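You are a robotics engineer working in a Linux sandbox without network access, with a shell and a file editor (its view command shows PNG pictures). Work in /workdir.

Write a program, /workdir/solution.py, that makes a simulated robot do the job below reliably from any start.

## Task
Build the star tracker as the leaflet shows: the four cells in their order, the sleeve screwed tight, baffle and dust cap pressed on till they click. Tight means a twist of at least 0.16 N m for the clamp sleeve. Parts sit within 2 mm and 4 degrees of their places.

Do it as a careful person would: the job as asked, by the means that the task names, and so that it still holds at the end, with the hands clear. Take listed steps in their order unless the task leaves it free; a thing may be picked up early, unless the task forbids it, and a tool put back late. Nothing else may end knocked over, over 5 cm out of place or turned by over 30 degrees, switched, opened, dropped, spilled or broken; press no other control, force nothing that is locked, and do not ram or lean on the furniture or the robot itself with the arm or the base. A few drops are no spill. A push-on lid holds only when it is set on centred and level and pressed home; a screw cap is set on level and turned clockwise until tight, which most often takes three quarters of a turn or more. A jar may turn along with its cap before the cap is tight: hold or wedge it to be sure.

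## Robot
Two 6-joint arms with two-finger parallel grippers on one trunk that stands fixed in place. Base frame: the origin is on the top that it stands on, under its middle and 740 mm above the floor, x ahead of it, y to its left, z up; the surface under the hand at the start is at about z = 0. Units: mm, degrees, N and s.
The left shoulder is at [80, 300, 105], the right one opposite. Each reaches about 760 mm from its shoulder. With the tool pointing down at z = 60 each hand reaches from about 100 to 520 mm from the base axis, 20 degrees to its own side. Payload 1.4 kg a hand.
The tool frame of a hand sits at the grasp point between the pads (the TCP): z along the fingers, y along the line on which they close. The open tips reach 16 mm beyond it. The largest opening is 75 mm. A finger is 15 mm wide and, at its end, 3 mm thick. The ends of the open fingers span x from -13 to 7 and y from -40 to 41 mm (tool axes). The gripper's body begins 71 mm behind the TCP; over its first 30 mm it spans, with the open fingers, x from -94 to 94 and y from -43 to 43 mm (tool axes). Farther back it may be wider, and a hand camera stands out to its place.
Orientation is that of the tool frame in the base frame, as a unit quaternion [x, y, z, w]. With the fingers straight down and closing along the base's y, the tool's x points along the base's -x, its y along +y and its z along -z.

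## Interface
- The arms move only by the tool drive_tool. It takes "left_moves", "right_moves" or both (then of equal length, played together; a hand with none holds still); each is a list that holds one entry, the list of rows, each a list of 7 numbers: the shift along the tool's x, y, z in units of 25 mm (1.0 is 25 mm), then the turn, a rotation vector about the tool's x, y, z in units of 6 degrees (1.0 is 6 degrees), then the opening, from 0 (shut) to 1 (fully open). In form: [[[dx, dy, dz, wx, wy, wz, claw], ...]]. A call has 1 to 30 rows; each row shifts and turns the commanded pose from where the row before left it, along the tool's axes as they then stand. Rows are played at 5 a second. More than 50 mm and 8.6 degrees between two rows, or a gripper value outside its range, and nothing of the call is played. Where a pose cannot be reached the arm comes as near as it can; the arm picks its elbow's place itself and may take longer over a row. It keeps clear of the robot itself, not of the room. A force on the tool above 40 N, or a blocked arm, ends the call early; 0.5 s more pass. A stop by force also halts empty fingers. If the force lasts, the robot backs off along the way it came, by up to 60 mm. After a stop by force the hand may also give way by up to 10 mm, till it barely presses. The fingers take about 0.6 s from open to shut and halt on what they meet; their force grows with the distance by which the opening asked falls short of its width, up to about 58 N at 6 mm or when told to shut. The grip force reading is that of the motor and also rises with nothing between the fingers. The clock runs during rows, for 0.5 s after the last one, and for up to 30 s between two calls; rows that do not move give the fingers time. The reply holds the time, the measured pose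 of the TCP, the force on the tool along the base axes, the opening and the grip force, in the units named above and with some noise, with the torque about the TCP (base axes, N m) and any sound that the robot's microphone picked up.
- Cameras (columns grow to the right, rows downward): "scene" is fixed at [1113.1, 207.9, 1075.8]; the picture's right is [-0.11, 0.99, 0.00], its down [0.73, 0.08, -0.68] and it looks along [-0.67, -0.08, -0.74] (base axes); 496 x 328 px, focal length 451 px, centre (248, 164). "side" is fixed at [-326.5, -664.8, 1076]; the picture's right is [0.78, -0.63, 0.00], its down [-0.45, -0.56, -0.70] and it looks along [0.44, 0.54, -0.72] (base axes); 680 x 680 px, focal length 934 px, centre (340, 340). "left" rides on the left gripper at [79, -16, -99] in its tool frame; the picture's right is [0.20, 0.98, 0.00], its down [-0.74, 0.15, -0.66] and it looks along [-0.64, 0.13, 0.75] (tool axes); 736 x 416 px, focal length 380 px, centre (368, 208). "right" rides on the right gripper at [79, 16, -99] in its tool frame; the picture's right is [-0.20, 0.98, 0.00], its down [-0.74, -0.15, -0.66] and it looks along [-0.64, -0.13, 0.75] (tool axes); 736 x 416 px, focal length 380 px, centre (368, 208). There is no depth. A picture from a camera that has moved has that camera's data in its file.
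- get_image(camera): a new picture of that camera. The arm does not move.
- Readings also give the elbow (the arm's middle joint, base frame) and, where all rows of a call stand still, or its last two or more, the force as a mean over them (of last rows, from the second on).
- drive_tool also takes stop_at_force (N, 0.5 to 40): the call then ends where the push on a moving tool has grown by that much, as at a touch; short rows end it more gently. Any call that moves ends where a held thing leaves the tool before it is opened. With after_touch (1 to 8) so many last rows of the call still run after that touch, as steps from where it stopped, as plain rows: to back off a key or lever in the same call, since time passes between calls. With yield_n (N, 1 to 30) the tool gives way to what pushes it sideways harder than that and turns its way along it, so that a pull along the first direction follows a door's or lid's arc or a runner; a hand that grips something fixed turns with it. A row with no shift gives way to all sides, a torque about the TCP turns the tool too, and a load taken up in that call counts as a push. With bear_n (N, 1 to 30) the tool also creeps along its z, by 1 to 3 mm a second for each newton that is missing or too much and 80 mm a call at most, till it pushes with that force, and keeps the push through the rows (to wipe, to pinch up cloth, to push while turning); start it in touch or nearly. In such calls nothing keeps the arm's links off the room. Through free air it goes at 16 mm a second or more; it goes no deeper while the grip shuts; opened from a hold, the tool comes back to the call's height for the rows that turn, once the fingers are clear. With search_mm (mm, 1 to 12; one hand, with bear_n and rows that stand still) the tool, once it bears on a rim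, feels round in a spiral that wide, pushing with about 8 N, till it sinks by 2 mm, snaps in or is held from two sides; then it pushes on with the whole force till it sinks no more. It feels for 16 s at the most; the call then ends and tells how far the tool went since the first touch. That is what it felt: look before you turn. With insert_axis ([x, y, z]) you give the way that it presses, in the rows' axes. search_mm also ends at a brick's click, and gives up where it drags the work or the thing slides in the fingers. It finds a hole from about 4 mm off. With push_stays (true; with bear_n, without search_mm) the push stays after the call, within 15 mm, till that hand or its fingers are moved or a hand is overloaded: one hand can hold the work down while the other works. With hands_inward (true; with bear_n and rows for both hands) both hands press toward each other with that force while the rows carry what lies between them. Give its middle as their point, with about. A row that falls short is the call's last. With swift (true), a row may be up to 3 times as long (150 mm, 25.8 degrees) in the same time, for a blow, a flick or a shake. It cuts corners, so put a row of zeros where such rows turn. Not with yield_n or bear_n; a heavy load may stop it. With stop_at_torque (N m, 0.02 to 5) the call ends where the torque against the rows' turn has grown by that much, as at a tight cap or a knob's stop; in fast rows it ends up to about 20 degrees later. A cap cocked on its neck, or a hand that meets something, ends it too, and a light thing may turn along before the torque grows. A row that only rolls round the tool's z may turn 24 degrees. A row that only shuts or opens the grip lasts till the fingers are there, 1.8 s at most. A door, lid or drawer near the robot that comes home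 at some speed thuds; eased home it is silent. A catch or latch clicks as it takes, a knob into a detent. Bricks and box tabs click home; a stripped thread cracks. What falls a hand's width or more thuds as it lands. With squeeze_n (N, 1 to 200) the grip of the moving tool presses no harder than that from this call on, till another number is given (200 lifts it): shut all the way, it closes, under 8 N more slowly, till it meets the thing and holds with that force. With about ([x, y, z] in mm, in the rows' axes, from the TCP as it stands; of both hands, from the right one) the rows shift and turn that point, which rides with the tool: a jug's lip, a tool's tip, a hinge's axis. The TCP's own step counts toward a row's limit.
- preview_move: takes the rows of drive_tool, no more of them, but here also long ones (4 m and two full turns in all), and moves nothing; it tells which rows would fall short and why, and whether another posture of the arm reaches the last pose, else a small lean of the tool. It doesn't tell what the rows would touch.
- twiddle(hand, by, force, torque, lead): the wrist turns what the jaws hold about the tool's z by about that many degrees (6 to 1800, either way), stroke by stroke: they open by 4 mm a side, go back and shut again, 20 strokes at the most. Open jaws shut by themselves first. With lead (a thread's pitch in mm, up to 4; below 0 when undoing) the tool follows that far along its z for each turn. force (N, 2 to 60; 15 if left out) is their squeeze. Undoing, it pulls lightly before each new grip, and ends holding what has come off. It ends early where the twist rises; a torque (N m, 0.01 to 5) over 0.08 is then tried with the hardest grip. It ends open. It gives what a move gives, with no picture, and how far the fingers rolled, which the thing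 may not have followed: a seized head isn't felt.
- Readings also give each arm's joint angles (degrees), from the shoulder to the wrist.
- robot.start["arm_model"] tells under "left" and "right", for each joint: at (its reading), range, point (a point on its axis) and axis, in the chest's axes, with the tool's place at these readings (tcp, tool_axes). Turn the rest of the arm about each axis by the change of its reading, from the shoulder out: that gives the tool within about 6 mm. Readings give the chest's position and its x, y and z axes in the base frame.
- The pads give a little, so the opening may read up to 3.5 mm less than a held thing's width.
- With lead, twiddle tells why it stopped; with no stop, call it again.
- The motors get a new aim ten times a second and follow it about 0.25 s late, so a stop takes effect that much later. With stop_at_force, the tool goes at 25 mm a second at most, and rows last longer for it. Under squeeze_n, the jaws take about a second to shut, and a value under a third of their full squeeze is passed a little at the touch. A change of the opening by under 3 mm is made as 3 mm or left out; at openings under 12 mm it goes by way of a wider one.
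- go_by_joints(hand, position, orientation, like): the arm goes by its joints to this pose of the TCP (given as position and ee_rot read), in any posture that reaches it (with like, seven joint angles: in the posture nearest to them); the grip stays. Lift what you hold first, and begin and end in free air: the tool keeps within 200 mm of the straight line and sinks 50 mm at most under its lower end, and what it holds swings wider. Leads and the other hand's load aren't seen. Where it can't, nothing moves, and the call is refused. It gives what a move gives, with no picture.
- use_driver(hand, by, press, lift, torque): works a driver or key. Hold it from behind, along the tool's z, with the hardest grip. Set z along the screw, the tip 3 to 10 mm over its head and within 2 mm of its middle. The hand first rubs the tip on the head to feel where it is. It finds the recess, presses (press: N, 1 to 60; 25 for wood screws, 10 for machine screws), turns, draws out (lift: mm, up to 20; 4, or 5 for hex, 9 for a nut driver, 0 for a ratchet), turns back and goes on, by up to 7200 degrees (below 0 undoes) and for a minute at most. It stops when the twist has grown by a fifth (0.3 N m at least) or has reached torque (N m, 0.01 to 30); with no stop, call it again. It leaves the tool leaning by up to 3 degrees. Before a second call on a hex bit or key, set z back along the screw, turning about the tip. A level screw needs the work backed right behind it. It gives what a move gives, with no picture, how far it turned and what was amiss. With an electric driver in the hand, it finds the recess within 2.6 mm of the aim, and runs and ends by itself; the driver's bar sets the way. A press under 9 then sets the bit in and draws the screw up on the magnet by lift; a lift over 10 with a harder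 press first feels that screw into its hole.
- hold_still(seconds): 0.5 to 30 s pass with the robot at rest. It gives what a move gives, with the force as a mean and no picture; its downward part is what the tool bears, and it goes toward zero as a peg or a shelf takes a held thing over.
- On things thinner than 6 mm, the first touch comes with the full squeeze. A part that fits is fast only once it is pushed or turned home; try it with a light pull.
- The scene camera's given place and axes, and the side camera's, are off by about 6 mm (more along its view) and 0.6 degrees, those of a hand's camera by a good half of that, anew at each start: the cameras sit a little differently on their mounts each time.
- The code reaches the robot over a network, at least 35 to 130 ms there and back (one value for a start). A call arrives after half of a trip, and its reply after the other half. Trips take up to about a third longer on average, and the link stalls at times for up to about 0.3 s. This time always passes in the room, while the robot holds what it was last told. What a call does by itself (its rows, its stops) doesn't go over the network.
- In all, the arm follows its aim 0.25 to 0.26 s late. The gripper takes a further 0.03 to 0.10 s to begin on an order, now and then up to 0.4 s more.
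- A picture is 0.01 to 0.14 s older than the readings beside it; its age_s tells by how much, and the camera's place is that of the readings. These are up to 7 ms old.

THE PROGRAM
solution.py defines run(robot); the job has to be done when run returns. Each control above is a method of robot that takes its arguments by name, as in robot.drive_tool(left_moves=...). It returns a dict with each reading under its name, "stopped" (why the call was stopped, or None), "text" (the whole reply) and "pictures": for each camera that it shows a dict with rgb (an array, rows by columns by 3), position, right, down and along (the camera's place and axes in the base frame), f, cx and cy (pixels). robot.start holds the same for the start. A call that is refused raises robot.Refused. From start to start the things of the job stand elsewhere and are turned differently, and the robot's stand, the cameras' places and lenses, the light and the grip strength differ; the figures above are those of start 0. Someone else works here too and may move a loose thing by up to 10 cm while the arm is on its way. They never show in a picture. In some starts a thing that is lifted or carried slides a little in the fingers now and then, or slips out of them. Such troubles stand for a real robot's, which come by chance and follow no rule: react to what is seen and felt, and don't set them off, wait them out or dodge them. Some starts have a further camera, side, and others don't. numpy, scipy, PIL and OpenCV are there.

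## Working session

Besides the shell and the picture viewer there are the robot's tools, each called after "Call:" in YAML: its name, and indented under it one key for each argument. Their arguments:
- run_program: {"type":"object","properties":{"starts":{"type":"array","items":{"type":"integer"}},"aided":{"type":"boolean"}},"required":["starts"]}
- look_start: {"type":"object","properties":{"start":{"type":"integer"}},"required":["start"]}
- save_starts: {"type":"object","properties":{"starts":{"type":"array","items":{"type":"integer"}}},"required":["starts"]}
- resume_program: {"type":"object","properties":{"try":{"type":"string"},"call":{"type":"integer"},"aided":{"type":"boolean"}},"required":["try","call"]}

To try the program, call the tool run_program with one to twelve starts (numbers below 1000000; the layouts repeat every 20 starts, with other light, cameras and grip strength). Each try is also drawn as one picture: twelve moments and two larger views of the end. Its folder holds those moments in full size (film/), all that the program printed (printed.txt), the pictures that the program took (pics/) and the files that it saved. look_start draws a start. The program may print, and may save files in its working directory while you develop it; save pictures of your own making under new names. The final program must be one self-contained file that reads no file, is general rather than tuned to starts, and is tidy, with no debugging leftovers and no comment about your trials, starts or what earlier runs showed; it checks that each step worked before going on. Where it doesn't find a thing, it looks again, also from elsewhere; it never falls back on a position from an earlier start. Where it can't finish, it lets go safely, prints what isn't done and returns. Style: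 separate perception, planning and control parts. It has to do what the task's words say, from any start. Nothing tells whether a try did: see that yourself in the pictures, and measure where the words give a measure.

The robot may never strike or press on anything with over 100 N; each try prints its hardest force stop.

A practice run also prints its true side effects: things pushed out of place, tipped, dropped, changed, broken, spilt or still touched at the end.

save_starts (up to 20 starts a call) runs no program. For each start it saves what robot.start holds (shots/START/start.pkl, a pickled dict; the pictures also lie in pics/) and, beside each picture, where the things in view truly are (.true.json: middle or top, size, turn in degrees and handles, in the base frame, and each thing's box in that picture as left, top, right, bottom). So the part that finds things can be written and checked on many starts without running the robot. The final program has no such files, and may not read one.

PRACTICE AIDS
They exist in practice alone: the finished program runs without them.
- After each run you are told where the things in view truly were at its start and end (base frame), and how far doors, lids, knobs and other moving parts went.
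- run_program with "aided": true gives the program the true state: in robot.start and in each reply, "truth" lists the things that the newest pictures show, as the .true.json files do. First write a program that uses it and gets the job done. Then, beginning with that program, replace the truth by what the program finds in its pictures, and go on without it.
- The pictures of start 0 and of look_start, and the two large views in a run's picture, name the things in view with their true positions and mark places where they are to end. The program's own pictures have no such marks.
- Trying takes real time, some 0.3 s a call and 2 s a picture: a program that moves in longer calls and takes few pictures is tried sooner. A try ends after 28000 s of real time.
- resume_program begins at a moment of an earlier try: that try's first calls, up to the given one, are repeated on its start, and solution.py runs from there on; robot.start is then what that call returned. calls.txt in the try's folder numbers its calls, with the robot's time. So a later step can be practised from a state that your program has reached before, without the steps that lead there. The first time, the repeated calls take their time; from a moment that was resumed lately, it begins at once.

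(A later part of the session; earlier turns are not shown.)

```bash
cd /workdir; cat src/p6_task.py
```

```text
from p5_control import *  # build: drop


# ======================================================================================
# The task
# ======================================================================================

SQUEEZE, HARDEST = 40, 200
SWEEP = 45
TIGHT = 0.42


class Builder:
    """Does the steps of the leaflet, and looks after each whether it worked."""

    def __init__(self, robot):
        self.link = Link(robot)
        chest = np.array(robot.start["chest position"]).round()
        kinematics = {side: Kinematics(robot.start["arm_model"][side], chest) for side in OTHER}
        self.calibration = Calibration(kinematics, {side: Hand(self.link.mount(side)) for side in OTHER})
        self.scene = Scene(self.calibration)
        self.planner = Planner(self.scene)
        self.arms = {side: Arm(self.link, side, self.calibration) for side in OTHER}

    # ---- moving about and looking

    def go(self, side, q):
        arm = self.arms[side]
        vias = self.planner.route(side, arm.q, q, arm.gap, self.scene.held.get(side))
        arm.follow([via for via in vias for _ in range(2)] + [q])

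    def park(self, side):
        q = self.planner.posture(side, PARK)
        if np.abs(self.arms[side].q - q).max() > 3:
            self.go(side, q)

    def travel(self, side, T):
        self.park(OTHER[side])
        self.go(side, self.calibration.joints(side, T))

    def picture(self, side):
        self.calibration.drift(side)
        return self.link.call("get_image", camera=side)["pictures"][side], self.arms[side].q, self.arms[side].gap

    def observe(self, side):
        """Takes a picture and returns the things that were found in it."""
        return self.scene.take_in(Glance(self.calibration, side, *self.picture(side)))

    def tour(self, views):
        """Pictures from these postures of both arms; they also show how the cameras sit."""
        glances = []
        for side in OTHER:
            self.park(OTHER[side])
            pictures = []
            for view in views:
                self.go(side, self.planner.posture(side, view))
                pictures.append(self.picture(side))
                self.calibration.hands[side].calibrate(pictures[-1][0], pictures[-1][2])
            glances += [Glance(self.calibration, side, *picture) for picture in pictures]
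        return glances

    def survey(self):
        for side, arm in self.arms.items():
            arm.follow([self.planner.posture(side, view) for view in (DRAWN_IN, DRAWN_IN, PARK)])
        glances = []
        for views in (SURVEY, FURTHER_LOOKS):
            glances += self.tour(views)
            self.scene.take_in_all(glances)
            if (self.scene.jig and self.scene.leaflet is not None and not self.scene.missing()
                    and min(hand.agreement for hand in self.calibration.hands.values()) > 0.8):
                break
        print("survey", [round(h.agreement, 2) for h in self.calibration.hands.values()], [p.name for p in self.scene.missing()], self.calibration.state)  # debug
        if not self.scene.jig:
            raise Trouble("the jig is not to be found")

    def find(self, part):
        """Looks for a missing part near its last place, then all over the table."""
        headings = []
        while part not in self.scene.loose and part in self.scene.last_place and len(headings) < 4:
            side, T, heading = self.planner.lookout(self.scene.last_place[part], headings)
            headings.append(heading)
            self.travel(side, T)
            self.observe(side)
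        for side in OTHER:
            for view in SURVEY + FURTHER_LOOKS:
                if part in self.scene.loose:
                    return
                self.park(OTHER[side])
                self.go(side, self.planner.posture(side, view))
                self.observe(side)
        if part not in self.scene.loose:
            raise Trouble(f"the {part.name} is not to be found")

    # ---- taking and setting down

    def close_in(self, side, part, G, opening=OPEN):
        """Brings the open fingers round a loose part, to the tool pose G as the pictures correct it."""
        arm, planned = self.arms[side], self.scene.place(part)

        def corrected():
            if part not in self.observe(side):
                raise Trouble(f"the {part.name} is not where it was")
            if norm(part.centre(self.scene.loose[part].pose) - part.centre(planned)) > 25:
                raise Trouble(f"the {part.name} has moved")
            return carry_along(G, part, planned, self.scene.loose[part].pose)

        self.travel(side, backed(G, STAND_OFF))
        goal = corrected()
        arm.open(opening)
        arm.line(backed(goal, 28))
        goal = corrected()
        arm.trim(backed(goal, 28), (0, 0, 28), (2, 3, 2, 4), 2)
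        arm.line(goal, 7)
        arm.trim(goal, (0, 0, 10), (1.2, 1.0, 1.5, 4), 3)
        return goal

    def grasp(self, side, part, squeeze):
        self.arms[side].shut(squeeze)
        if not part.fits(self.arms[side].gap):
            self.scene.lose(part)
            raise Trouble(f"the fingers missed the {part.name}")

    def take(self, part):
        """Takes a part up; returns the arm, and the pose for it on the table if it needs another grasp."""
        self.find(part)
        fetch = self.planner.fetch(part)
        arm = self.arms[fetch.side]
        self.close_in(fetch.side, part, fetch.pose, fetch.opening)
        tool = arm.tool
        self.grasp(fetch.side, part, SQUEEZE)
        self.scene.pick_up(fetch.side, part, tool)
        self.lift(fetch.side)
        return fetch.side, fetch.relay

    def lift(self, side):
        """Raises a held part straight up till it is clear, of the stack too if it is over it."""
        arm, (part, grip) = self.arms[side], self.scene.held[side]
        foot = (arm.tool @ grip)[:3, 3]
        rise = part.rim + HOVER - foot[2] if self.scene.over_stack(foot) else min(LIFT, 110 - foot[2])
        if rise > 2:
            arm.line(shifted(arm.tool, UP * rise))

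    def release(self, side):
        """Lets go and draws the fingers back."""
        arm = self.arms[side]
        if side in self.scene.held:
            self.scene.put_down(side, arm.q)
        arm.open()
        arm.line(backed(arm.tool, STAND_OFF))

    def set_down(self, side, wish=None):
        arm = self.arms[side]
        self.observe(side)
        part, grip = self.scene.held[side]
        G = self.planner.set_down(side, part, grip, wish)
        self.travel(side, shifted(G, UP * LIFT))
        self.observe(side)
        G = carry_along(G, part, G @ self.scene.held[side][1], G @ grip)
        arm.line(shifted(G, UP * 4), 7)
        arm.trim(G, (0, 0, 0), (4, 1, 2, 6), 2, free=False)
        self.release(side)
        self.link.call("hold_still", seconds=3)
        self.observe(side)

    def see_held(self, side):
        part = self.scene.held[side][0]
        seen = self.observe(side) if part.fits(self.arms[side].gap) else []
        if part not in seen:
            raise Trouble(f"the {part.name} is not seen in the hand")
        return seen

    # ---- building

    def aim(self, side, height):
        """The tool pose that has the held part upright on the stack's axis, with its foot at this height."""
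        (part, grip), tool, jig = self.scene.held[side], self.arms[side].tool, self.scene.jig.pose
        return carry_along(tool, part, tool @ grip, jig @ pose(p=(0, 0, height)))

    def miss(self, side, height):
        """How far the held part is from there: sideways, in height, in tilt."""
        T = inv(self.scene.jig.pose) @ self.arms[side].tool @ self.scene.held[side][1]
        print("   miss", height, T[:3, 3] - [0, 0, height], round(angle_between(T[:3, 2], UP), 1), "grip", to_twist(self.scene.held[side][1]))  # debug
        return norm(T[:2, 3]), T[2, 3] - height, angle_between(T[:3, 2], UP)

    def align(self, side, height, tolerance):
        """Looks and corrects until the held part hangs over the stack at this height."""
        arm = self.arms[side]
        for _ in range(6):
            if JIG not in self.see_held(side):
                raise Trouble("the jig is not seen")
            sideways, high, tilt = self.miss(side, height)
            if sideways < tolerance and abs(high) < 1 + tolerance and tilt < 2:
                return
            goal, foot = self.aim(side, height), self.scene.held[side][1][:3, 3]
            if max(sideways, abs(high)) > 5:
                arm.line(shifted(goal, UP * min(4, sideways)), 6)
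            arm.trim(goal, foot, (0.6 * tolerance, 1, 1, 5), 4)
        if sideways > tolerance + 1:
            raise Trouble("the hand does not settle over the stack")

    def set_on(self, side):
        """Lowers the held part onto the stack and lets go of it."""
        arm = self.arms[side]
        self.see_held(side)
        part, grip = self.scene.held[side]
        G = self.planner.seat(side, part, grip)
        if G is None:
            return self.set_down(side)
        self.travel(side, shifted(G, UP * (part.rim - part.seat + HOVER)))
        rest = part.seat + part.proud
        for _ in range(3):
            self.align(side, part.rim + 3.5, 0.8)
            heights = np.linspace(part.rim - 2, rest, 2 + int((part.rim - rest) / 14))
            for height in heights if part.rim - rest > 3.5 else [rest]:
                arm.trim(self.aim(side, height), self.scene.held[side][1][:3, 3], (0.7, 1.2, 1.2, 5), 2, free=False)
                if part.rim - height > 10 or height == rest:
                    self.see_held(side)
                    if self.miss(side, height)[1] > 4:
                        break
            if self.miss(side, rest)[1] < 2.5:
                break
            arm.line(self.aim(side, part.rim + 4), 5, free=False)
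        self.release(side)
        self.observe(side)

    def mount(self, part):
        """Gets a part onto the stack, unless it sits there already."""
        for _ in range(4):
            if self.scene.sits(part, part.proud):
                return
            holder = [side for side, (held, _) in self.scene.held.items() if held is part]
            side, relay = (holder[0], None) if holder else self.take(part)
            if relay is None:
                self.set_on(side)
            else:
                self.set_down(side, relay)
        if not self.scene.sits(part, part.proud):
            raise Trouble(f"the {part.name} does not sit right")

    def screw(self, part):
        """Turns the sleeve clockwise, stroke by stroke, until the twist shows that it is tight."""
        side, grip = self.planner.on_axis(part, SWEEP)
        arm = self.arms[side]
        T = shifted(self.calibration.jig(), self.scene.place(part)[:3, 3] - self.calibration.jig()[:3, 3])
        start = self.close_in(side, part, T @ pose(turn(2, SWEEP)) @ grip)
        axis = pose(p=part.centre(self.scene.loose[part].pose))

        def turned(*angles):
            return self.calibration.joints(side, axis @ pose(turn(2, -np.array(angles))) @ inv(axis) @ start)

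        for stroke in range(20):
            self.grasp(side, part, SQUEEZE)
            angle, twist, twists = 0, 0, []
            while angle < 2 * SWEEP and twist < TIGHT:
                step = 10 if twist < 0.19 else 3
                arm.follow(turned(angle + step / 2, angle + step), free=False)
                angle, twist = angle + step, arm.reading("moment")[2]
                twists.append(twist)  # debug
            print("stroke", stroke, twists)  # debug
            if twist >= TIGHT:
                break
            arm.open()
            arm.follow(turned(*np.linspace(angle, 0, 13)[1:]))
            arm.trim(start, (0, 0, 0), (1.2, 2, 2, 5), 2)
        arm.follow(turned(angle - 3), free=False)
        self.release(side)
        self.observe(side)
        if twist < TIGHT:
            raise Trouble("the sleeve does not get tight")

    def press(self, part, clicks):
        """Takes a part that rests on the stack and presses it home, harder and harder, until it clicks."""
        side, grip = self.planner.on_axis(part, 0)
        arm = self.arms[side]
        T = shifted(self.calibration.jig(), self.scene.place(part)[:3, 3] - self.calibration.jig()[:3, 3])
        self.close_in(side, part, T @ grip)
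        self.grasp(side, part, HARDEST)
        touching = arm.command
        for force in range(8, 45, 4):
            arm.push_down(touching, force)
            print("   push", force, arm.reading("ft_force"), arm.gap, self.link.clicks)  # debug
            if self.link.clicks > clicks or arm.reading("ft_force")[2] > 35:
                break
        arm.push_down(touching, 0)
        arm.ways[:] = 0
        self.release(side)
        self.observe(side)
        if self.link.clicks == clicks:
            raise Trouble(f"the {part.name} does not click")

    def install(self, part):
        clicks = self.link.clicks
        for attempt in range(8):
            self.planner.whim = 4.0 * attempt
            try:
                print("==", part.name, attempt, self.link.readings["t"])  # debug
                if attempt:
                    self.recover()
                self.mount(part)
                if part is SLEEVE:
                    self.screw(part)
                elif part not in CELLS:
                    self.press(part, clicks)
                return self.scene.build_in(part)
            except Trouble as trouble:
                print("TROUBLE", trouble)  # debug
                last = trouble
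        raise last

    def recover(self):
        """Brings both hands into the clear after a step has gone wrong."""
        for side, arm in self.arms.items():
            if side in self.scene.held and not self.scene.held[side][0].fits(arm.gap):
                self.scene.drop(side, arm.q)
            if side in self.scene.held:
                self.lift(side)
            elif self.planner.hemmed_in(side, arm.q):
                self.release(side)
            else:
                arm.open()

    def build(self):
        self.survey()
        for part in PARTS:
            self.install(part)

    def finish(self):
        """Sets down what is held and takes the hands away."""
        for side in OTHER:
            try:
                self.recover()
                if side in self.scene.held:
                    self.set_down(side)
                self.park(side)
            except Trouble as trouble:
                print(f"The {side} hand is not parked: {trouble}.")


def run(robot):
    builder = Builder(robot)
    try:
        builder.build()
    except Trouble as trouble:
        left = ", ".join(part.name for part in PARTS if part not in builder.scene.built)
        print(f"Stopped: {trouble}. Not fitted: {left}.")
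    builder.finish()
```

```bash
cd /workdir; cat src/p3_scene.py
```

```text
from p2_view import *  # build: drop


class Calibration:
    """A Kalman filter over the arms' errors and the jig's place.

    For each arm it holds six joint offsets, a small step of the hand and one of the foot (which does not turn);
    then x, y and turn of the jig.
    """

    ARM = {"left": slice(0, 17), "right": slice(17, 34)}
    JIG = slice(34, 37)

    def __init__(self, kinematics, hands):
        self.kinematics, self.hands = kinematics, hands
        usual = np.r_[np.zeros(16), -0.8]
        scatter = np.r_[0.7, 0.7, 0.7, 2, 2, 2, 0.8, 0.8, 0.8, 0.4, 0.4, 0.4, 7, 4, 3, 0.4, 0.4]
        self.state = np.r_[usual, usual, 0, 0, 0]
        self.covariance = np.diag(np.r_[scatter, scatter, 40, 40, 15] ** 2)

    def offsets(self, side, q):
        """What the joints' readings lack; the arm sags the more the farther it reaches."""
        leans = np.cumsum(q[..., 1:4], -1) + [0, self.kinematics[side].fore_bend, 0]
        upper, fore, hand = np.moveaxis(np.sin(np.radians(leans)), -1, 0)
        sag = np.stack([0 * hand, 0.3 * upper + 2.2 * fore - 1.8, 0 * hand, 0.7 * hand, 0 * hand, 0 * hand], -1)
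        return self.state[self.ARM[side]][:6] + sag

    def hand_step(self, side):
        return from_twist(self.state[self.ARM[side]][6:12])

    def foot_step(self, side):
        foot = pose(p=self.kinematics[side].foot)
        return foot @ from_twist(np.r_[self.state[self.ARM[side]][12:], 0]) @ inv(foot)

    def foot(self, side):
        return apply(self.foot_step(side), self.kinematics[side].foot)

    def chain(self, side, q):
        """The true places of the arm's joints, and the tool's true pose."""
        places, T = self.kinematics[side].chain(q + self.offsets(side, q))
        step = self.foot_step(side)
        return [apply(step, place) for place in places], step @ T @ self.hand_step(side)

    def tool(self, side, q):
        return self.chain(side, q)[1]

    def joints(self, side, T):
        q = self.kinematics[side].inverse(inv(self.foot_step(side)) @ T @ inv(self.hand_step(side)))
        return q - self.offsets(side, q - self.offsets(side, q))

    def camera(self, side, q):
        return self.tool(side, q) @ self.hands[side].mount

    def jig(self):
        x, y, yaw = self.state[self.JIG]
        return pose(turn(2, yaw), (x, y, 0))

    def effect(self, side, q, point, of_jig):
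        """How errors of the state displace a thing at this point, as the hand's camera sees it."""
        tool, A = self.tool(side, q), np.zeros((6, len(self.state)))
        at_tool = np.c_[self.kinematics[side].jacobian(q), np.kron(np.eye(2), tool[:3, :3])]
        A[:, self.ARM[side]] = -np.c_[carried(point - tool[:3, 3]) @ at_tool, carried(point - self.foot(side))[:, :5]]
        A[[0, 1, 5], self.JIG] = np.eye(3) * of_jig
        return A

    def doubt(self, side, q, point, of_jig=False):
        """Covariance of that displacement."""
        A, lever = self.effect(side, q, point, of_jig), carried(point - self.camera(side, q)[:3, 3])
        return A @ self.covariance @ A.T + lever @ spread([0.55] * 3 + [0.13] * 3) @ lever.T

    def learn(self, side, q, match, of_jig=False):
        gain = self.covariance @ self.effect(side, q, match.expected[:3, 3], of_jig).T @ match.prior
        self.state += gain @ offset(match.pose, match.expected)
        self.covariance -= gain @ (inv(match.prior) - inv(match.prior + match.information / 2)) @ gain.T

    def drift(self, side):
        """The offsets change a little with posture and load."""
        joints = np.arange(len(self.state))[self.ARM[side]][:6]
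        self.covariance[joints, joints] += 0.03 ** 2


class Sighting:
    """Where a camera saw a thing; the place follows later corrections of that camera."""

    def __init__(self, calibration, side, q, T, on_table=False):
        self.calibration, self.side, self.q, self.on_table = calibration, side, q, on_table
        self.relative = inv(calibration.camera(side, q)) @ T

    @property
    def pose(self):
        return self.calibration.camera(self.side, self.q) @ self.relative


class Glance:
    """A picture from a hand's camera, with the joints' readings of that moment."""

    def __init__(self, calibration, side, picture, q, gap):
        self.calibration, self.side, self.q = calibration, side, q
        self.view = View(picture, calibration.camera(side, q))
        hand = calibration.hands[side]
        self.view.hide([apply(self.tool, solid) for solid in hand.solids(gap)], hand.white)

    @property
    def tool(self):
        return self.calibration.tool(self.side, self.q)

    def refresh(self):
        self.view.camera = self.calibration.camera(self.side, self.q)

    def match(self, shape, guesses, reach, own, others, of_jig=False):
        """The best fit from these guesses; `own(T)` tells how far the thing may be from a guess."""
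        doubt = self.calibration.doubt(self.side, self.q, guesses[0][:3, 3], of_jig)
        reach = min(45.0, reach + 2.5 * np.sqrt(np.linalg.eigvalsh(doubt[:3, :3])[-1]))
        slid = sorted(((*self.view.slide(shape, T, reach, others), T) for T in guesses), key=lambda s: -s[1])
        matches = [self.view.fit(shape, start, T, own(T) + self.calibration.doubt(self.side, self.q, T[:3, 3], of_jig),
                                 others) for start, score, T in slid[:4] if score > 0.25]
        if not matches:
            return None
        best = self.view.polish(max(matches, key=lambda m: m.merit), shape, others)
        best.rests = own is on_table
        return best

    def keep(self, match, learn, of_jig=False):
        sighting = Sighting(self.calibration, self.side, self.q, match.pose, match.rests)
        if learn and match.surprise < 5:
            self.calibration.learn(self.side, self.q, match, of_jig)
            self.refresh()
        return sighting


def on_table(T):
    """How a part that rests on the table may differ from the pose T."""
    return spread([25, 25, 0.2, 0.2, 0.2, 0.2 if abs(T[2, 2]) > 0.9 else 12])


def on_seat(T):
    """The same for a part that rests in its seat."""
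    return spread([0.7, 0.7, 2, 1.5, 1.5, 0.1])


def anyhow(T):
    """The same for a part that may lean on something."""
    return spread([20, 20, 5, 0, 0, 0]) + spread([0, 0, 0, 10, 10, 0.1], T[:3, :3])


def believable(match, in_sight=0.45, quality=0.45):
    return (match is not None and match.in_sight > in_sight and match.colour_share > 0.75
            and match.quality > quality)


def likelier(plain, odd):
    """Of two matches the plain one, unless the odd one is clearly better."""
    return plain if believable(plain) and (not believable(odd) or plain.merit > odd.merit - 0.08) else odd


class Scene:
    """What is known of the table: jig, leaflet, the loose parts, those in a hand and those built in."""

    def __init__(self, calibration):
        self.calibration = calibration
        self.jig = None
        self.leaflet = None
        self.loose = {}
        self.last_place = {}
        self.handled = set()
        self.held = {}
        self.taken_as = None
        self.built = []

    def stack(self):
        shape = JIG
        for part in self.built:
            shape = shape.topped(part.shape, part.seat)
        return shape

    def place(self, part):
        """A loose part's pose; one that rests on the table is set exactly on it."""
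        sighting = self.loose[part]
        return part.settled(sighting.pose) if sighting.on_table else sighting.pose

    def missing(self):
        known = [*self.loose, *self.built, *(part for part, _ in self.held.values())]
        return [part for part in PARTS if part not in known]

    def over_stack(self, point):
        return norm((point - self.calibration.jig()[:3, 3])[:2]) < 25 and point[2] > 45

    def sits(self, part, proud):
        """Whether a loose part was seen to sit square on the stack, at most that much above its seat."""
        if part not in self.loose:
            return False
        T = inv(self.jig.pose) @ self.loose[part].pose
        if self.over_stack(self.loose[part].pose[:3, 3]): print("   sits", part.name, part.centre(T) - part.shape.middle - [0, 0, part.seat], round(angle_between(T[:3, 2], UP), 1))  # debug
        miss = part.centre(T) - part.shape.middle - UP * part.seat
        return norm(miss[:2]) < 2.2 and -2.5 < miss[2] < proud + 2.2 and angle_between(T[:3, 2], UP) < 4.5

    def lose(self, part):
        self.last_place[part] = part.centre(self.loose.pop(part).pose)

    def pick_up(self, side, part, tool):
        """The fingers centre the part and set its axis square to the line on which they close."""
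        T = inv(tool) @ self.loose.pop(part).pose
        R = upright_turn(T[:3, 2], T[:3, 2] * [1, 0, 1]) @ T[:3, :3]
        self.taken_as = pose(R, part.centre(T) * [1, 0, 1] - R @ part.shape.middle)
        self.held[side] = part, self.taken_as
        self.handled.add(part)

    def put_down(self, side, q):
        part, grip = self.held.pop(side)
        self.loose[part] = Sighting(self.calibration, side, q, self.calibration.tool(side, q) @ grip)

    def drop(self, side, q):
        part, _ = self.held.pop(side)
        self.last_place[part] = self.calibration.tool(side, q)[:3, 3] * [1, 1, 0] + 15 * UP

    def build_in(self, part):
        del self.loose[part]
        self.built.append(part)

    def around(self, glance, but=None):
        """The things near the picture that may hide others."""
        things = [(part.shape, self.place(part)) for part in self.loose if part is not but] + [(MAST, np.eye(4))]
        if self.jig and but is not JIG:
            things.append((self.stack(), self.calibration.jig()))
        part, grip = self.held.get(glance.side, (but, None))
        if part is not but:
            things.append((part.shape, glance.tool @ grip))
        return [(shape, T) for shape, T in things if glance.view.shows(apply(T, shape.middle), shape.span)]

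    def vacant(self, part, point):
        """Whether a missing part may be here."""
        taken = [(other.centre(self.place(other)), 28) for other in self.loose] + [(np.zeros(3), 70)]
        taken += [(self.calibration.foot(side), 70) for side in self.calibration.ARM]
        taken += [(self.calibration.jig()[:3, 3], 62)] * (part not in self.handled)
        return (0 < point[0] < 560 and abs(point[1]) < 600
                and all(norm((point - place)[:2]) > room for place, room in taken))

    def find_jig(self, glances):
        best = 0.5
        for glance in glances:
            for point in glance.view.patches(GOLD, 35, 4):
                guesses = [pose(turn(2, yaw), point * [1, 1, 0]) for yaw in (-20, -10, 0, 10, 20)]
                match = glance.match(JIG, guesses, 20, lambda T: spread([30, 30, 0.1, 0.1, 0.1, 10]), [])
                if believable(match, 0.6) and match.quality * match.in_sight ** 0.5 > best:
                    best, first = match.quality * match.in_sight ** 0.5, glance
                    self.calibration.state[Calibration.JIG] = *match.pose[:2, 3], bearing(match.pose[:3, 0])
        return best > 0.5 and self.see_jig(first)

    def see_jig(self, glance):
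        T, shape = self.calibration.jig(), self.stack()
        glance.refresh()
        if not any(glance.view.shows(apply(T, k * shape.middle), 20) for k in (0.5, 1, 2)):
            return False
        match = glance.match(shape, [T], 0, lambda T: spread([0.1] * 6), self.around(glance, JIG), True)
        print("   jig", match)  # debug
        if not (believable(match, 0.0, 0.33) and match.points > 60 and match.surprise < 6):
            return False
        self.jig = glance.keep(match, True, True)
        return True

    def see_loose(self, glance, part):
        """Looks for a known part where it was, and forgets it if that place is in sight and empty."""
        T, view, others = self.place(part), glance.view, self.around(glance, part)
        distance = norm(part.centre(T) - view.camera[:3, 3])
        if not view.shows(part.centre(T)) or distance > 420:
            return False
        points, _, whole = view.usable_outline(part.shape, T, others)
        if len(points) < 0.55 * len(view.outline(part.shape, T)[0]):
            return False
        if self.over_stack(T[:3, 3]):
            seat = self.jig.pose @ pose(p=(0, 0, part.seat + part.proud))
            match = glance.match(part.shape, [seat], 3, on_seat, others)
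        else:
            match = glance.match(part.shape, [part.settled(T)], 8, on_table, others)
        if not self.loose[part].on_table or not believable(match):
            match = likelier(match, glance.match(part.shape, [T], 8, anyhow, others))
            print("   loose", part.name, match, match and match.rests)  # debug
        if believable(match):
            self.loose[part] = glance.keep(match, match.rests)
        elif distance < 330:
            print("   lost", part.name, match)  # debug
            self.lose(part)
        return believable(match)

    def see_held(self, glance):
        """Finds how the part sits in the fingers, where it may have slid."""
        part, grip = self.held[glance.side]
        view, tool, others = glance.view, glance.tool, self.around(glance, part)

        def fitted(start, expected, sigmas):
            lever = carried(tool[:3, :3] @ (expected[:3, 3] - (0, 0, 8)))
            covariance = lever @ spread(sigmas, tool[:3, :3]) @ lever.T
            return view.polish(view.fit(part.shape, start, tool @ expected, covariance, others), part.shape, others)

        match = fitted(tool @ grip, self.taken_as, [1.5, 0.7, 1.5, 1, 1.5, 1])
        print("   held", match)  # debug
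        if match.quality < 0.5 or match.surprise > 3.5:
            guesses = [tool @ pose(p=(0, 0, 8)) @ pose(turn(1, a)) @ pose(p=(0, 0, -8)) @ grip for a in (0, -12, 12, -25, 25)]
            starts = [view.slide(part.shape, T, 14, others)[0] for T in guesses]
            slid = max((fitted(T, inv(tool) @ T, [5, 1, 5, 2, 8, 2]) for T in starts), key=lambda m: m.quality)
            print("   slid?", slid)  # debug
            if slid.quality > match.quality + 0.05:
                match, self.taken_as = slid, inv(tool) @ slid.pose
        if believable(match, 0.3):
            self.held[glance.side] = part, inv(tool) @ match.pose
        return believable(match, 0.3)

    def search(self, glance, part):
        """The best match for a part anywhere in the picture."""
        others, matches = self.around(glance), []
        for point in glance.view.patches(*part.clue):
            if not self.vacant(part, point):
                continue
            lying = [(90, heading) for heading in range(0, 360, 20)]
            ways = [(0, 0), (180, 0)] + lying if part in self.handled else lying if part is SLEEVE else [(0, 0)]
            guesses = [part.resting(point * [1, 1, 0], *way) for way in ways]
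            match = glance.match(part.shape, guesses, 25 if len(ways) > 1 else 15, on_table, others)
            if part in self.handled:
                match = likelier(match, glance.match(part.shape, guesses, 25, anyhow, others))
            matches.append(match)
        matches = [m for m in matches if believable(m) and self.vacant(part, part.centre(m.pose))]
        return max(matches, key=lambda m: m.merit, default=None)

    def find_missing(self, glances):
        for glance in glances:
            glance.refresh()
        found = []
        for part in self.missing():
            for glance in glances:
                if match := self.search(glance, part):
                    found.append((match, glance, part))
                    if match.quality > 0.68 and match.in_sight > 0.85:
                        break
        for match, glance, part in sorted(found, key=lambda f: -f[0].quality * min(1, f[0].in_sight / 0.85)):
            if part not in self.loose and self.vacant(part, part.centre(match.pose)):
                self.loose[part] = glance.keep(match, False)
                print("   found", part.name, to_twist(match.pose), match)  # debug

    def find_leaflet(self, glances):
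        """Tries places of the board until its print matches the pictures."""
        across, slope, colours = np.array(LEAFLET_PRINT).T
        spots = np.c_[0 * across, across, slope] @ turn(1, LEAFLET_LEAN).T
        x, y, yaw = (v.ravel() for v in np.meshgrid(np.arange(380, 680, 7), np.arange(-420, 421, 7),
                                                    np.arange(-24, 25, 4)))
        boards, score = pose(turn(2, yaw), np.c_[x, y, 0 * x]), 0
        points = np.einsum("nij,kj->nki", boards[:, :3, :3], spots) + boards[:, None, :3, 3]
        for glance in glances:
            glance.refresh()
            kinds = glance.view.at(glance.view.kinds, glance.view.project(points))
            score += np.where(kinds & colours, np.where(colours < BLACK, 1.0, 0.2), -0.5 * (kinds > 0)).sum(1)
        if score.max() > 6:
            self.leaflet = boards[score.argmax()]

    def take_in(self, glance):
        """Brings all up to date with a picture, and returns the things that it shows."""
        seen = [self.held[glance.side][0]] if glance.side in self.held and self.see_held(glance) else []
        seen += [JIG] * self.see_jig(glance)
        seen += [part for part in list(self.loose) if self.see_loose(glance, part)]
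        missing = self.missing()
        self.find_missing([glance])
        return seen + [part for part in missing if part in self.loose]

    def take_in_all(self, glances):
        if self.jig or self.find_jig(glances):
            for glance in glances:
                self.see_jig(glance)
            self.find_missing(glances)
            for glance in glances:
                glance.refresh()
                for part in list(self.loose):
                    self.see_loose(glance, part)
            self.find_missing(glances)
            self.find_leaflet(glances)
```

```bash
cd /workdir; cat src/p0_head.py src/p1_things.py
```

```text
"""Builds the star tracker on its jig.

The file has five parts: geometry and arm model, models of the things, perception, planning,
and control with the task on top. Lengths are in mm, angles in degrees, forces in N.
"""
from collections import namedtuple

import cv2
import numpy as np
from scipy.spatial.distance import cdist
from scipy.spatial.transform import Rotation

inv = np.linalg.inv
norm = np.linalg.norm


class Trouble(Exception):
    """A step did not work; the caller may look again and repeat it."""


# ======================================================================================
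# Geometry and arm model
# ======================================================================================

UP = np.array([0.0, 0.0, 1.0])
TOOL_DOWN = np.diag([-1.0, 1.0, -1.0])


def turn(axis, degrees):
    """Rotation about the axis 0, 1 or 2; takes arrays of angles too."""
    a = np.radians(np.asarray(degrees, float))
    i, j = (axis + 1) % 3, (axis + 2) % 3
    R = np.zeros(a.shape + (3, 3))
    R[..., axis, axis] = 1
    R[..., i, i] = R[..., j, j] = np.cos(a)
    R[..., j, i] = np.sin(a)
    R[..., i, j] = -np.sin(a)
    return R


def pose(R=np.eye(3), p=(0, 0, 0)):
    R, p = np.asarray(R, float), np.asarray(p, float)
    T = np.zeros(np.broadcast_shapes(R.shape[:-2], p.shape[:-1]) + (4, 4))
    T[..., :3, :3], T[..., :3, 3], T[..., 3, 3] = R, p, 1
    return T


def apply(T, points):
    return points @ T[:3, :3].T + T[:3, 3]


def shifted(T, by):
    return pose(T[..., :3, :3], T[..., :3, 3] + by)


def from_twist(x):
    """Pose from a shift and a rotation vector."""
    return pose(Rotation.from_rotvec(np.array(x[3:], float), degrees=True).as_matrix(), x[:3])


def to_twist(T):
    turned = Rotation.from_matrix(T[..., :3, :3]).as_rotvec(degrees=True)
    return np.concatenate([T[..., :3, 3], turned], -1)


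def between(A, B, step=10.0):
    """Poses along the straight line from A to B, without A."""
    x = to_twist(inv(A) @ B)
    n = int(max(1, np.ceil(norm(x[:3]) / step), np.ceil(norm(x[3:]) * 3 / step)))
    return np.array([A @ from_twist(x * i / n) for i in range(1, n + 1)])


def tool_pose(p, heading, tilt=0.0):
    """Fingers down, closing level; a positive tilt points them toward the heading."""
    return pose(turn(2, heading) @ turn(1, -np.asarray(tilt, float)) @ TOOL_DOWN, p)


def bearing(v):
    return np.degrees(np.arctan2(v[..., 1], v[..., 0]))


def angle_between(a, b):
    return np.degrees(np.arctan2(norm(np.cross(a, b)), np.dot(a, b)))


def upright_turn(axis, to=UP):
    """The least rotation that brings the axis onto `to`."""
    w = np.cross(axis, to)
    return from_twist(np.r_[0, 0, 0, w / max(norm(w), 1e-9) * angle_between(axis, to)])[:3, :3]


class Kinematics:
    """One arm. Its joints are: bearing, shoulder, elbow, wrist pitch, wrist yaw and roll."""

    LIMITS = np.array([[-145, 145], [-88, 118], [2, 175], [-88, 88], [-88, 88], [-118, 118]], float)

    def __init__(self, model, chest):
        point = np.array(model["point"]) + chest
        at = model["at"]
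        self.foot = np.r_[point[0, :2], 0.0]
        self.shoulder = np.array([norm(point[1, :2] - point[0, :2]), 0, point[1, 2]])
        self.upper = norm(point[3] - point[1])
        fore = point[4] - point[3]
        self.fore = norm(fore)
        self.fore_bend = angle_between(fore, UP) - at[1] - at[3]
        yaw_axis = np.array(model["axis"][5])
        self.wrist = norm(np.cross(point[4] - point[5], yaw_axis))
        centre = point[5] + yaw_axis * (yaw_axis @ (point[4] - point[5]))
        self.hand = np.array(model["tool_axes"]) @ (np.array(model["tcp"]) + chest - centre) * [1, 0, 1]

    def chain(self, q):
        """The places of shoulder, elbow, pitch joint and yaw joint, and the tool's pose."""
        q = np.asarray(q, float)
        plane = turn(2, q[..., 0])
        pitch = q[..., 1] + q[..., 2] + q[..., 3]
        places = [self.foot + plane @ self.shoulder]
        for length, lean in ((self.upper, q[..., 1]),
                             (self.fore, q[..., 1] + q[..., 2] + self.fore_bend),
                             (self.wrist, pitch)):
            places.append(places[-1] + length * (plane @ turn(1, lean))[..., 2])
        R = plane @ turn(1, pitch - 180) @ turn(0, q[..., 4]) @ TOOL_DOWN @ turn(2, q[..., 5])
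        return places, pose(R, places[-1] + R @ self.hand)

    def forward(self, q):
        return self.chain(q)[1]

    def inverse(self, T):
        """Joints for tool poses, whatever their limits; NaN where out of reach."""
        centre = T[..., :3, 3] - T[..., :3, :3] @ self.hand - self.foot
        azimuth = bearing(centre)
        R = turn(2, -azimuth) @ T[..., :3, :3]
        yaw = np.degrees(np.arcsin(np.clip(R[..., 1, 2], -1, 1)))
        pitch = np.degrees(np.arctan2(R[..., 0, 2], R[..., 2, 2])) % 360
        rest = np.swapaxes(turn(1, pitch - 180) @ turn(0, yaw) @ TOOL_DOWN, -1, -2) @ R
        out = norm(centre[..., :2], axis=-1) - self.shoulder[0] - self.wrist * np.sin(np.radians(pitch))
        high = centre[..., 2] - self.shoulder[2] - self.wrist * np.cos(np.radians(pitch))
        with np.errstate(invalid="ignore"):
            bend = np.arccos((out ** 2 + high ** 2 - self.upper ** 2 - self.fore ** 2)
                             / (2 * self.upper * self.fore))
        lean = np.degrees(np.arctan2(out, high) - np.arctan2(self.fore * np.sin(bend),
                                                             self.upper + self.fore * np.cos(bend)))
        elbow = np.degrees(bend) - self.fore_bend
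        return np.stack([azimuth, lean, elbow, pitch - lean - elbow, yaw, bearing(rest[..., 0])], -1)

    def jacobian(self, q):
        """Shift (mm) and turn (degrees) of the tool in the base frame for a degree of each joint."""
        T, moved = self.forward(q), self.forward(q + 0.01 * np.eye(6))
        return to_twist(pose(moved[:, :3, :3] @ T[:3, :3].T, moved[:, :3, 3] - T[:3, 3])).T / 0.01

    def margin(self, q):
        """Degrees left to the nearest end of a joint; very low where out of reach."""
        left = np.minimum(q - self.LIMITS[:, 0], self.LIMITS[:, 1] - q).min(-1)
        return np.nan_to_num(left, nan=-999.0)
from p0_head import *  # build: drop


# ======================================================================================
# Models of the things
# ======================================================================================

RED, GREEN, BLUE, GOLD, BLACK, MID, WHITE = (1 << i for i in range(7))
DARK, LIGHT, GREY, ANY = BLACK | MID, MID | WHITE, BLACK | MID | WHITE, 127


class Shape:
    """Solids with their colours, and the edges that a camera sees of them.

    tubes: (inner radius, outer radius, foot, top, colour) round the z axis
    boxes: (low corner, high corner, colour)
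    rings: (radius, z);  walls: (radius, foot, top);  lines: (end, end)
    """

    SPACING = 2.5

    def __init__(self, tubes=(), rings=(), walls=(), boxes=(), lines=()):
        self.tubes, self.rings, self.walls = list(tubes), list(rings), list(walls)
        self.boxes, self.lines = list(boxes), list(lines)
        edges = [self._ring(*ring) for ring in self.rings] + [self._line(*ends, 2.0) for ends in self.lines]
        self.fixed_edges = np.vstack(edges + [np.zeros((0, 6))])
        ends = [[s * r, s * r, z] for _, r, foot, top, _ in self.tubes for s, z in ((-1, foot), (1, top))]
        ends = np.array(ends + [end for box in self.boxes for end in box[:2]], float)
        self.middle = (ends.min(0) + ends.max(0)) / 2
        self.span = norm(np.ptp(ends, axis=0)) / 2

    def _ring(self, radius, z):
        t = np.linspace(0, 2 * np.pi, int(2 * np.pi * radius / self.SPACING), endpoint=False)
        return np.c_[radius * np.cos(t), radius * np.sin(t), 0 * t + z, -np.sin(t), np.cos(t), 0 * t]

    def _line(self, a, b, sparse=1.0):
        a, along = np.array(a, float), np.subtract(b, a)
        n = int(max(2, norm(along) / self.SPACING / sparse))
        return np.c_[a + np.outer(np.arange(1, n + 1) / (n + 1), along), np.tile(along / norm(along), (n, 1))]

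    def topped(self, other, z):
        """This shape with a round one set on its axis at the height z."""
        return Shape(self.tubes + [(ri, ro, a + z, b + z, c) for ri, ro, a, b, c in other.tubes],
                     self.rings + [(r, h + z) for r, h in other.rings],
                     self.walls + [(r, a + z, b + z) for r, a, b in other.walls], self.boxes, self.lines)

    def edges(self, eye):
        """Points on the edges and their tangents, hidden ones included."""
        edges = [self.fixed_edges]
        for radius, foot, top in self.walls:
            half = np.arccos(min(1.0, radius / norm(eye[:2])))
            for side in (-half, half):
                x, y = radius * turn(2, bearing(eye) + np.degrees(side))[:2, 0]
                edges.append(self._line((x, y, foot), (x, y, top)))
        edges = np.vstack(edges)
        return edges[:, :3], edges[:, 3:]

    def cast(self, eye, rays, skin=0.25):
        """How far each ray runs till it meets a solid, and the colours there; grazed faces mirror the room."""
        rays = np.where(np.abs(rays) < 1e-9, 1e-9, rays)
        a, b = (rays[:, :2] ** 2).sum(1), rays[:, :2] @ eye[:2]

        def within(radius):
            half = np.sqrt(np.maximum(b * b - a * (eye[:2] @ eye[:2] - radius ** 2), 0))
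            return (-b - half) / a, (-b + half) / a, half / radius

        spans = []
        for inner, outer, foot, top, colour in self.tubes:
            planes = (np.array([[foot + skin], [top - skin]]) - eye[2]) / rays[:, 2]
            enter, leave, steepness = within(outer - skin)
            steepness = np.where(enter > planes.min(0), steepness, np.abs(rays[:, 2]))
            enter, leave = np.maximum(enter, planes.min(0)), np.minimum(leave, planes.max(0))
            if inner:
                bore = within(inner + skin)
                enter = np.where((enter > bore[0]) & (enter < bore[1]), bore[1], enter)
            spans.append((enter, leave, np.where(steepness < 0.3, colour | MID, colour)))
        for low, high, colour in self.boxes:
            planes = np.array([np.add(low, skin) - eye, np.subtract(high, skin) - eye])[:, None] / rays
            spans.append((planes.min(0).max(1), planes.max(0).min(1), colour))
        distance, colours = np.full(len(rays), np.inf), 0
        for enter, leave, colour in spans:
            nearer = (enter > 0) & (enter < leave) & (enter < distance)
            distance, colours = np.where(nearer, enter, distance), np.where(nearer, colour, colours)
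        return distance, colours.astype(np.uint8)


def rectangle(x0, x1, y, z):
    corners = [(x0, -y, z), (x1, -y, z), (x1, y, z), (x0, y, z)]
    return [(corners[i - 1], corners[i]) for i in range(4)]


PLATE = (-60.2, -70.2, 0.5), (60.2, 70.2, 6.5)
HOUSING = (-36.2, -36.2, 0), (36.2, 36.2, 45)
CLAMPS = (-13, -52, 0), (13, 52, 21)
JIG = Shape(tubes=[(16.4, 24, 51.5, 62, GREY), (15.4, 21, 48, 60.6, GREY), (0, 16, 48, 56, ANY)],
            rings=[(23.9, 62), (16.4, 62), (15.4, 60.6), (24, 51.5)],
            walls=[(24, 51.5, 62)],
            boxes=[(*PLATE, DARK), (*HOUSING, GOLD | DARK), (*CLAMPS, GREY),
                   ((-33.1, -33.1, 0), (33.1, 33.1, 48.1), GOLD | DARK),
                   ((-57.8, -50.3, 6), (-46.6, 50.3, 7.8), GREY), ((-36.4, -22, 14), (-35, 22, 38), GREY)],
            lines=rectangle(-60.2, 60.2, 70.2, 6.5) + rectangle(-60.2, 60.2, 70.2, 0.5)
            + rectangle(-57.8, -46.6, 50.3, 7.8) + rectangle(-36.2, 36.2, 36.2, 45)
            + rectangle(-33.1, 33.1, 33.1, 48.1) + rectangle(-7.1, 7.1, 7.1, 56))

MAST = Shape(tubes=[(0, 55, 0, 45, ANY), (0, 42, 0, 130, ANY), (0, 20, 0, 700, ANY)])

# The leaflet's board, from the middle of its foot edge; spots of its print: across, up the slope, colour.
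LEAFLET_LEAN, LEAFLET_WIDTH, LEAFLET_SLOPE = 32, 420, 315
LEAFLET_PRINT = ([(-101 + 8 * a, 49 + 8 * b, RED) for a in (-1, 1) for b in (-1, 1)]
                 + [(-101 + 18 * a, 49 + 18 * b, GOLD) for a in (-1, 1) for b in (-1, 1)]
                 + [(-101 + 33 * a, 49 + 26 * b, DARK) for a in (-1, 1) for b in (-1, 1)]
                 + [(102, 51, DARK), (103, 33, GOLD), (102, 85, RED), (152, 149, GREEN), (-152, 145, RED),
                    (53, 240, RED), (-50, 238, BLUE), (150, 235, GOLD)]
                 + [(across, 50, WHITE) for across in (-170, -40, 0, 40, 170)])


class Part:
    """A round part; its frame sits in the middle of its foot.

    seat: height of its foot in the finished tracker;  rim: height that the foot must clear on the way there
    proud: how much higher it rests until it is screwed or pressed home
    clue: colours, their height and their least half width, by which it is spotted
    bands: where the fingers may take it: lowest height of their tips, height of the grip, range of angles to the axis
    """

    def __init__(self, name, shape, seat, rim, proud, clue, bands, widths):
        self.name, self.shape, self.seat, self.rim, self.proud = name, shape, seat, rim, proud
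        self.clue, self.bands, self.widths = clue, bands, widths
        self.radius = max(tube[1] for tube in shape.tubes)
        self.height = 2 * shape.middle[2]

    def fits(self, gap):
        """Whether fingers shut to this gap may have it between them."""
        return any(-5 < gap - width < 3 for width in self.widths)

    def centre(self, T):
        return apply(T, self.shape.middle)

    def settled(self, T):
        """The nearest pose in which it stands or lies on the table."""
        tilt = 90 * round(angle_between(T[:3, 2], UP) / 90)
        return self.resting(self.centre(T) * [1, 1, 0], tilt, bearing(T[:3, 2]) * (tilt == 90))

    def resting(self, place, tilt=0.0, heading=0.0):
        """Its pose with the middle over `place`, tilted toward the heading, touching the height of `place`."""
        R = turn(2, heading) @ turn(1, tilt)
        lowest = min(z * R[2, 2] - r * abs(R[2, 0]) for _, r, *ends, _ in self.shape.tubes for z in ends)
        return pose(R, np.r_[(place - R @ self.shape.middle)[:2], place[2] - lowest])


def cell(name, height, seat, colour, window, clue):
    """A ring with a spigot under it and a chamfered bore; `window` is the radius of what shows on the bore's floor."""
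    floor = height - 5.35
    shape = Shape(tubes=[(16.4, 22.5, 5.2, height, colour), (15.3, 17, 5.2, height - 1.3, colour | DARK),
                         (12.5, 15, 0, 6, colour), (0, 16, 5.5, floor, DARK if colour == LIGHT else ANY)],
                  rings=[(22.5, height), (22.5, 5.2), (16.4, height), (15.3, height - 1.3), (15, floor),
                         (window, floor), (15, 0.5)],
                  walls=[(22.5, 5.2, height)])
    return Part(name, shape, seat, seat + 5, 0, clue, [(7.5, (height + 8) / 2, 0, 180)], [45])


# In the leaflet's order.
CELLS = [cell("filter cell", 17, 57, RED, 12.5, (RED, 13, 2.5)),
         cell("thick lens cell", 25, 69, BLUE, 12.5, (BLUE, 18, 2.5)),
         cell("aperture cell", 16, 89, LIGHT, 4.9, (DARK, 11, 3.5)),
         cell("thin lens cell", 20, 100, GREEN, 12.5, (GREEN, 15, 2.5))]
SLEEVE = Part("clamp sleeve",
              Shape(tubes=[(25.4, 27.9, 0, 71, DARK), (24.2, 26, 1.3, 70, DARK), (14, 26, 67.5, 71, DARK),
                           (20.4, 24, 70, 79, GREY), (19.2, 21, 70, 77.7, GREY)],
                    rings=[(27.8, 0), (25.4, 0), (24.2, 1.3), (27.9, 71), (24, 71), (14, 71), (24, 79),
                           (20.4, 79), (19.2, 77.7)],
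                    walls=[(27.8, 0, 42), (28.2, 43, 66), (24, 71, 79)]),
              53, 120, 3, (DARK, 28, 9), [(8, 26, 20, 90), (12, 40, 40, 180), (12, 54, 0, 60)], [56.5])
BAFFLE = Part("light baffle",
              Shape(tubes=[(26.5, 29, 16.2, 56, LIGHT), (26.2, 27.2, 17, 55.6, BLACK), (0, 27, 16.5, 18, DARK),
                           (16, 24, 7.1, 17, LIGHT), (16, 19, 0, 8, LIGHT)],
                    rings=[(29, 56), (26.5, 56), (29, 16.2), (24, 7.1)],
                    walls=[(29, 16, 56)]),
              125, 132, 4, (BLACK, 54, 5), [(18, 35, 0, 180)], [58])
CAP = Part("dust cap",
           Shape(tubes=[(0, 25.5, 0.7, 7, RED | DARK), (0, 29, 6, 9, RED), (0, 14, 8, 22.1, RED | GREY),
                        (0, 13, 8, 23, RED | DARK)],
                 rings=[(25.5, 0.7), (29, 6), (29, 9), (14, 22.1), (13, 23)],
                 walls=[(14, 10, 22)]),
           175, 181, 4, (RED, 13, 4), [(12, 17, 0, 45), (0, 8, 90, 180)], [28, 58])
PARTS = CELLS + [SLEEVE, BAFFLE, CAP]
SHAPES = {p.name: p.shape for p in PARTS}  # build: drop
```

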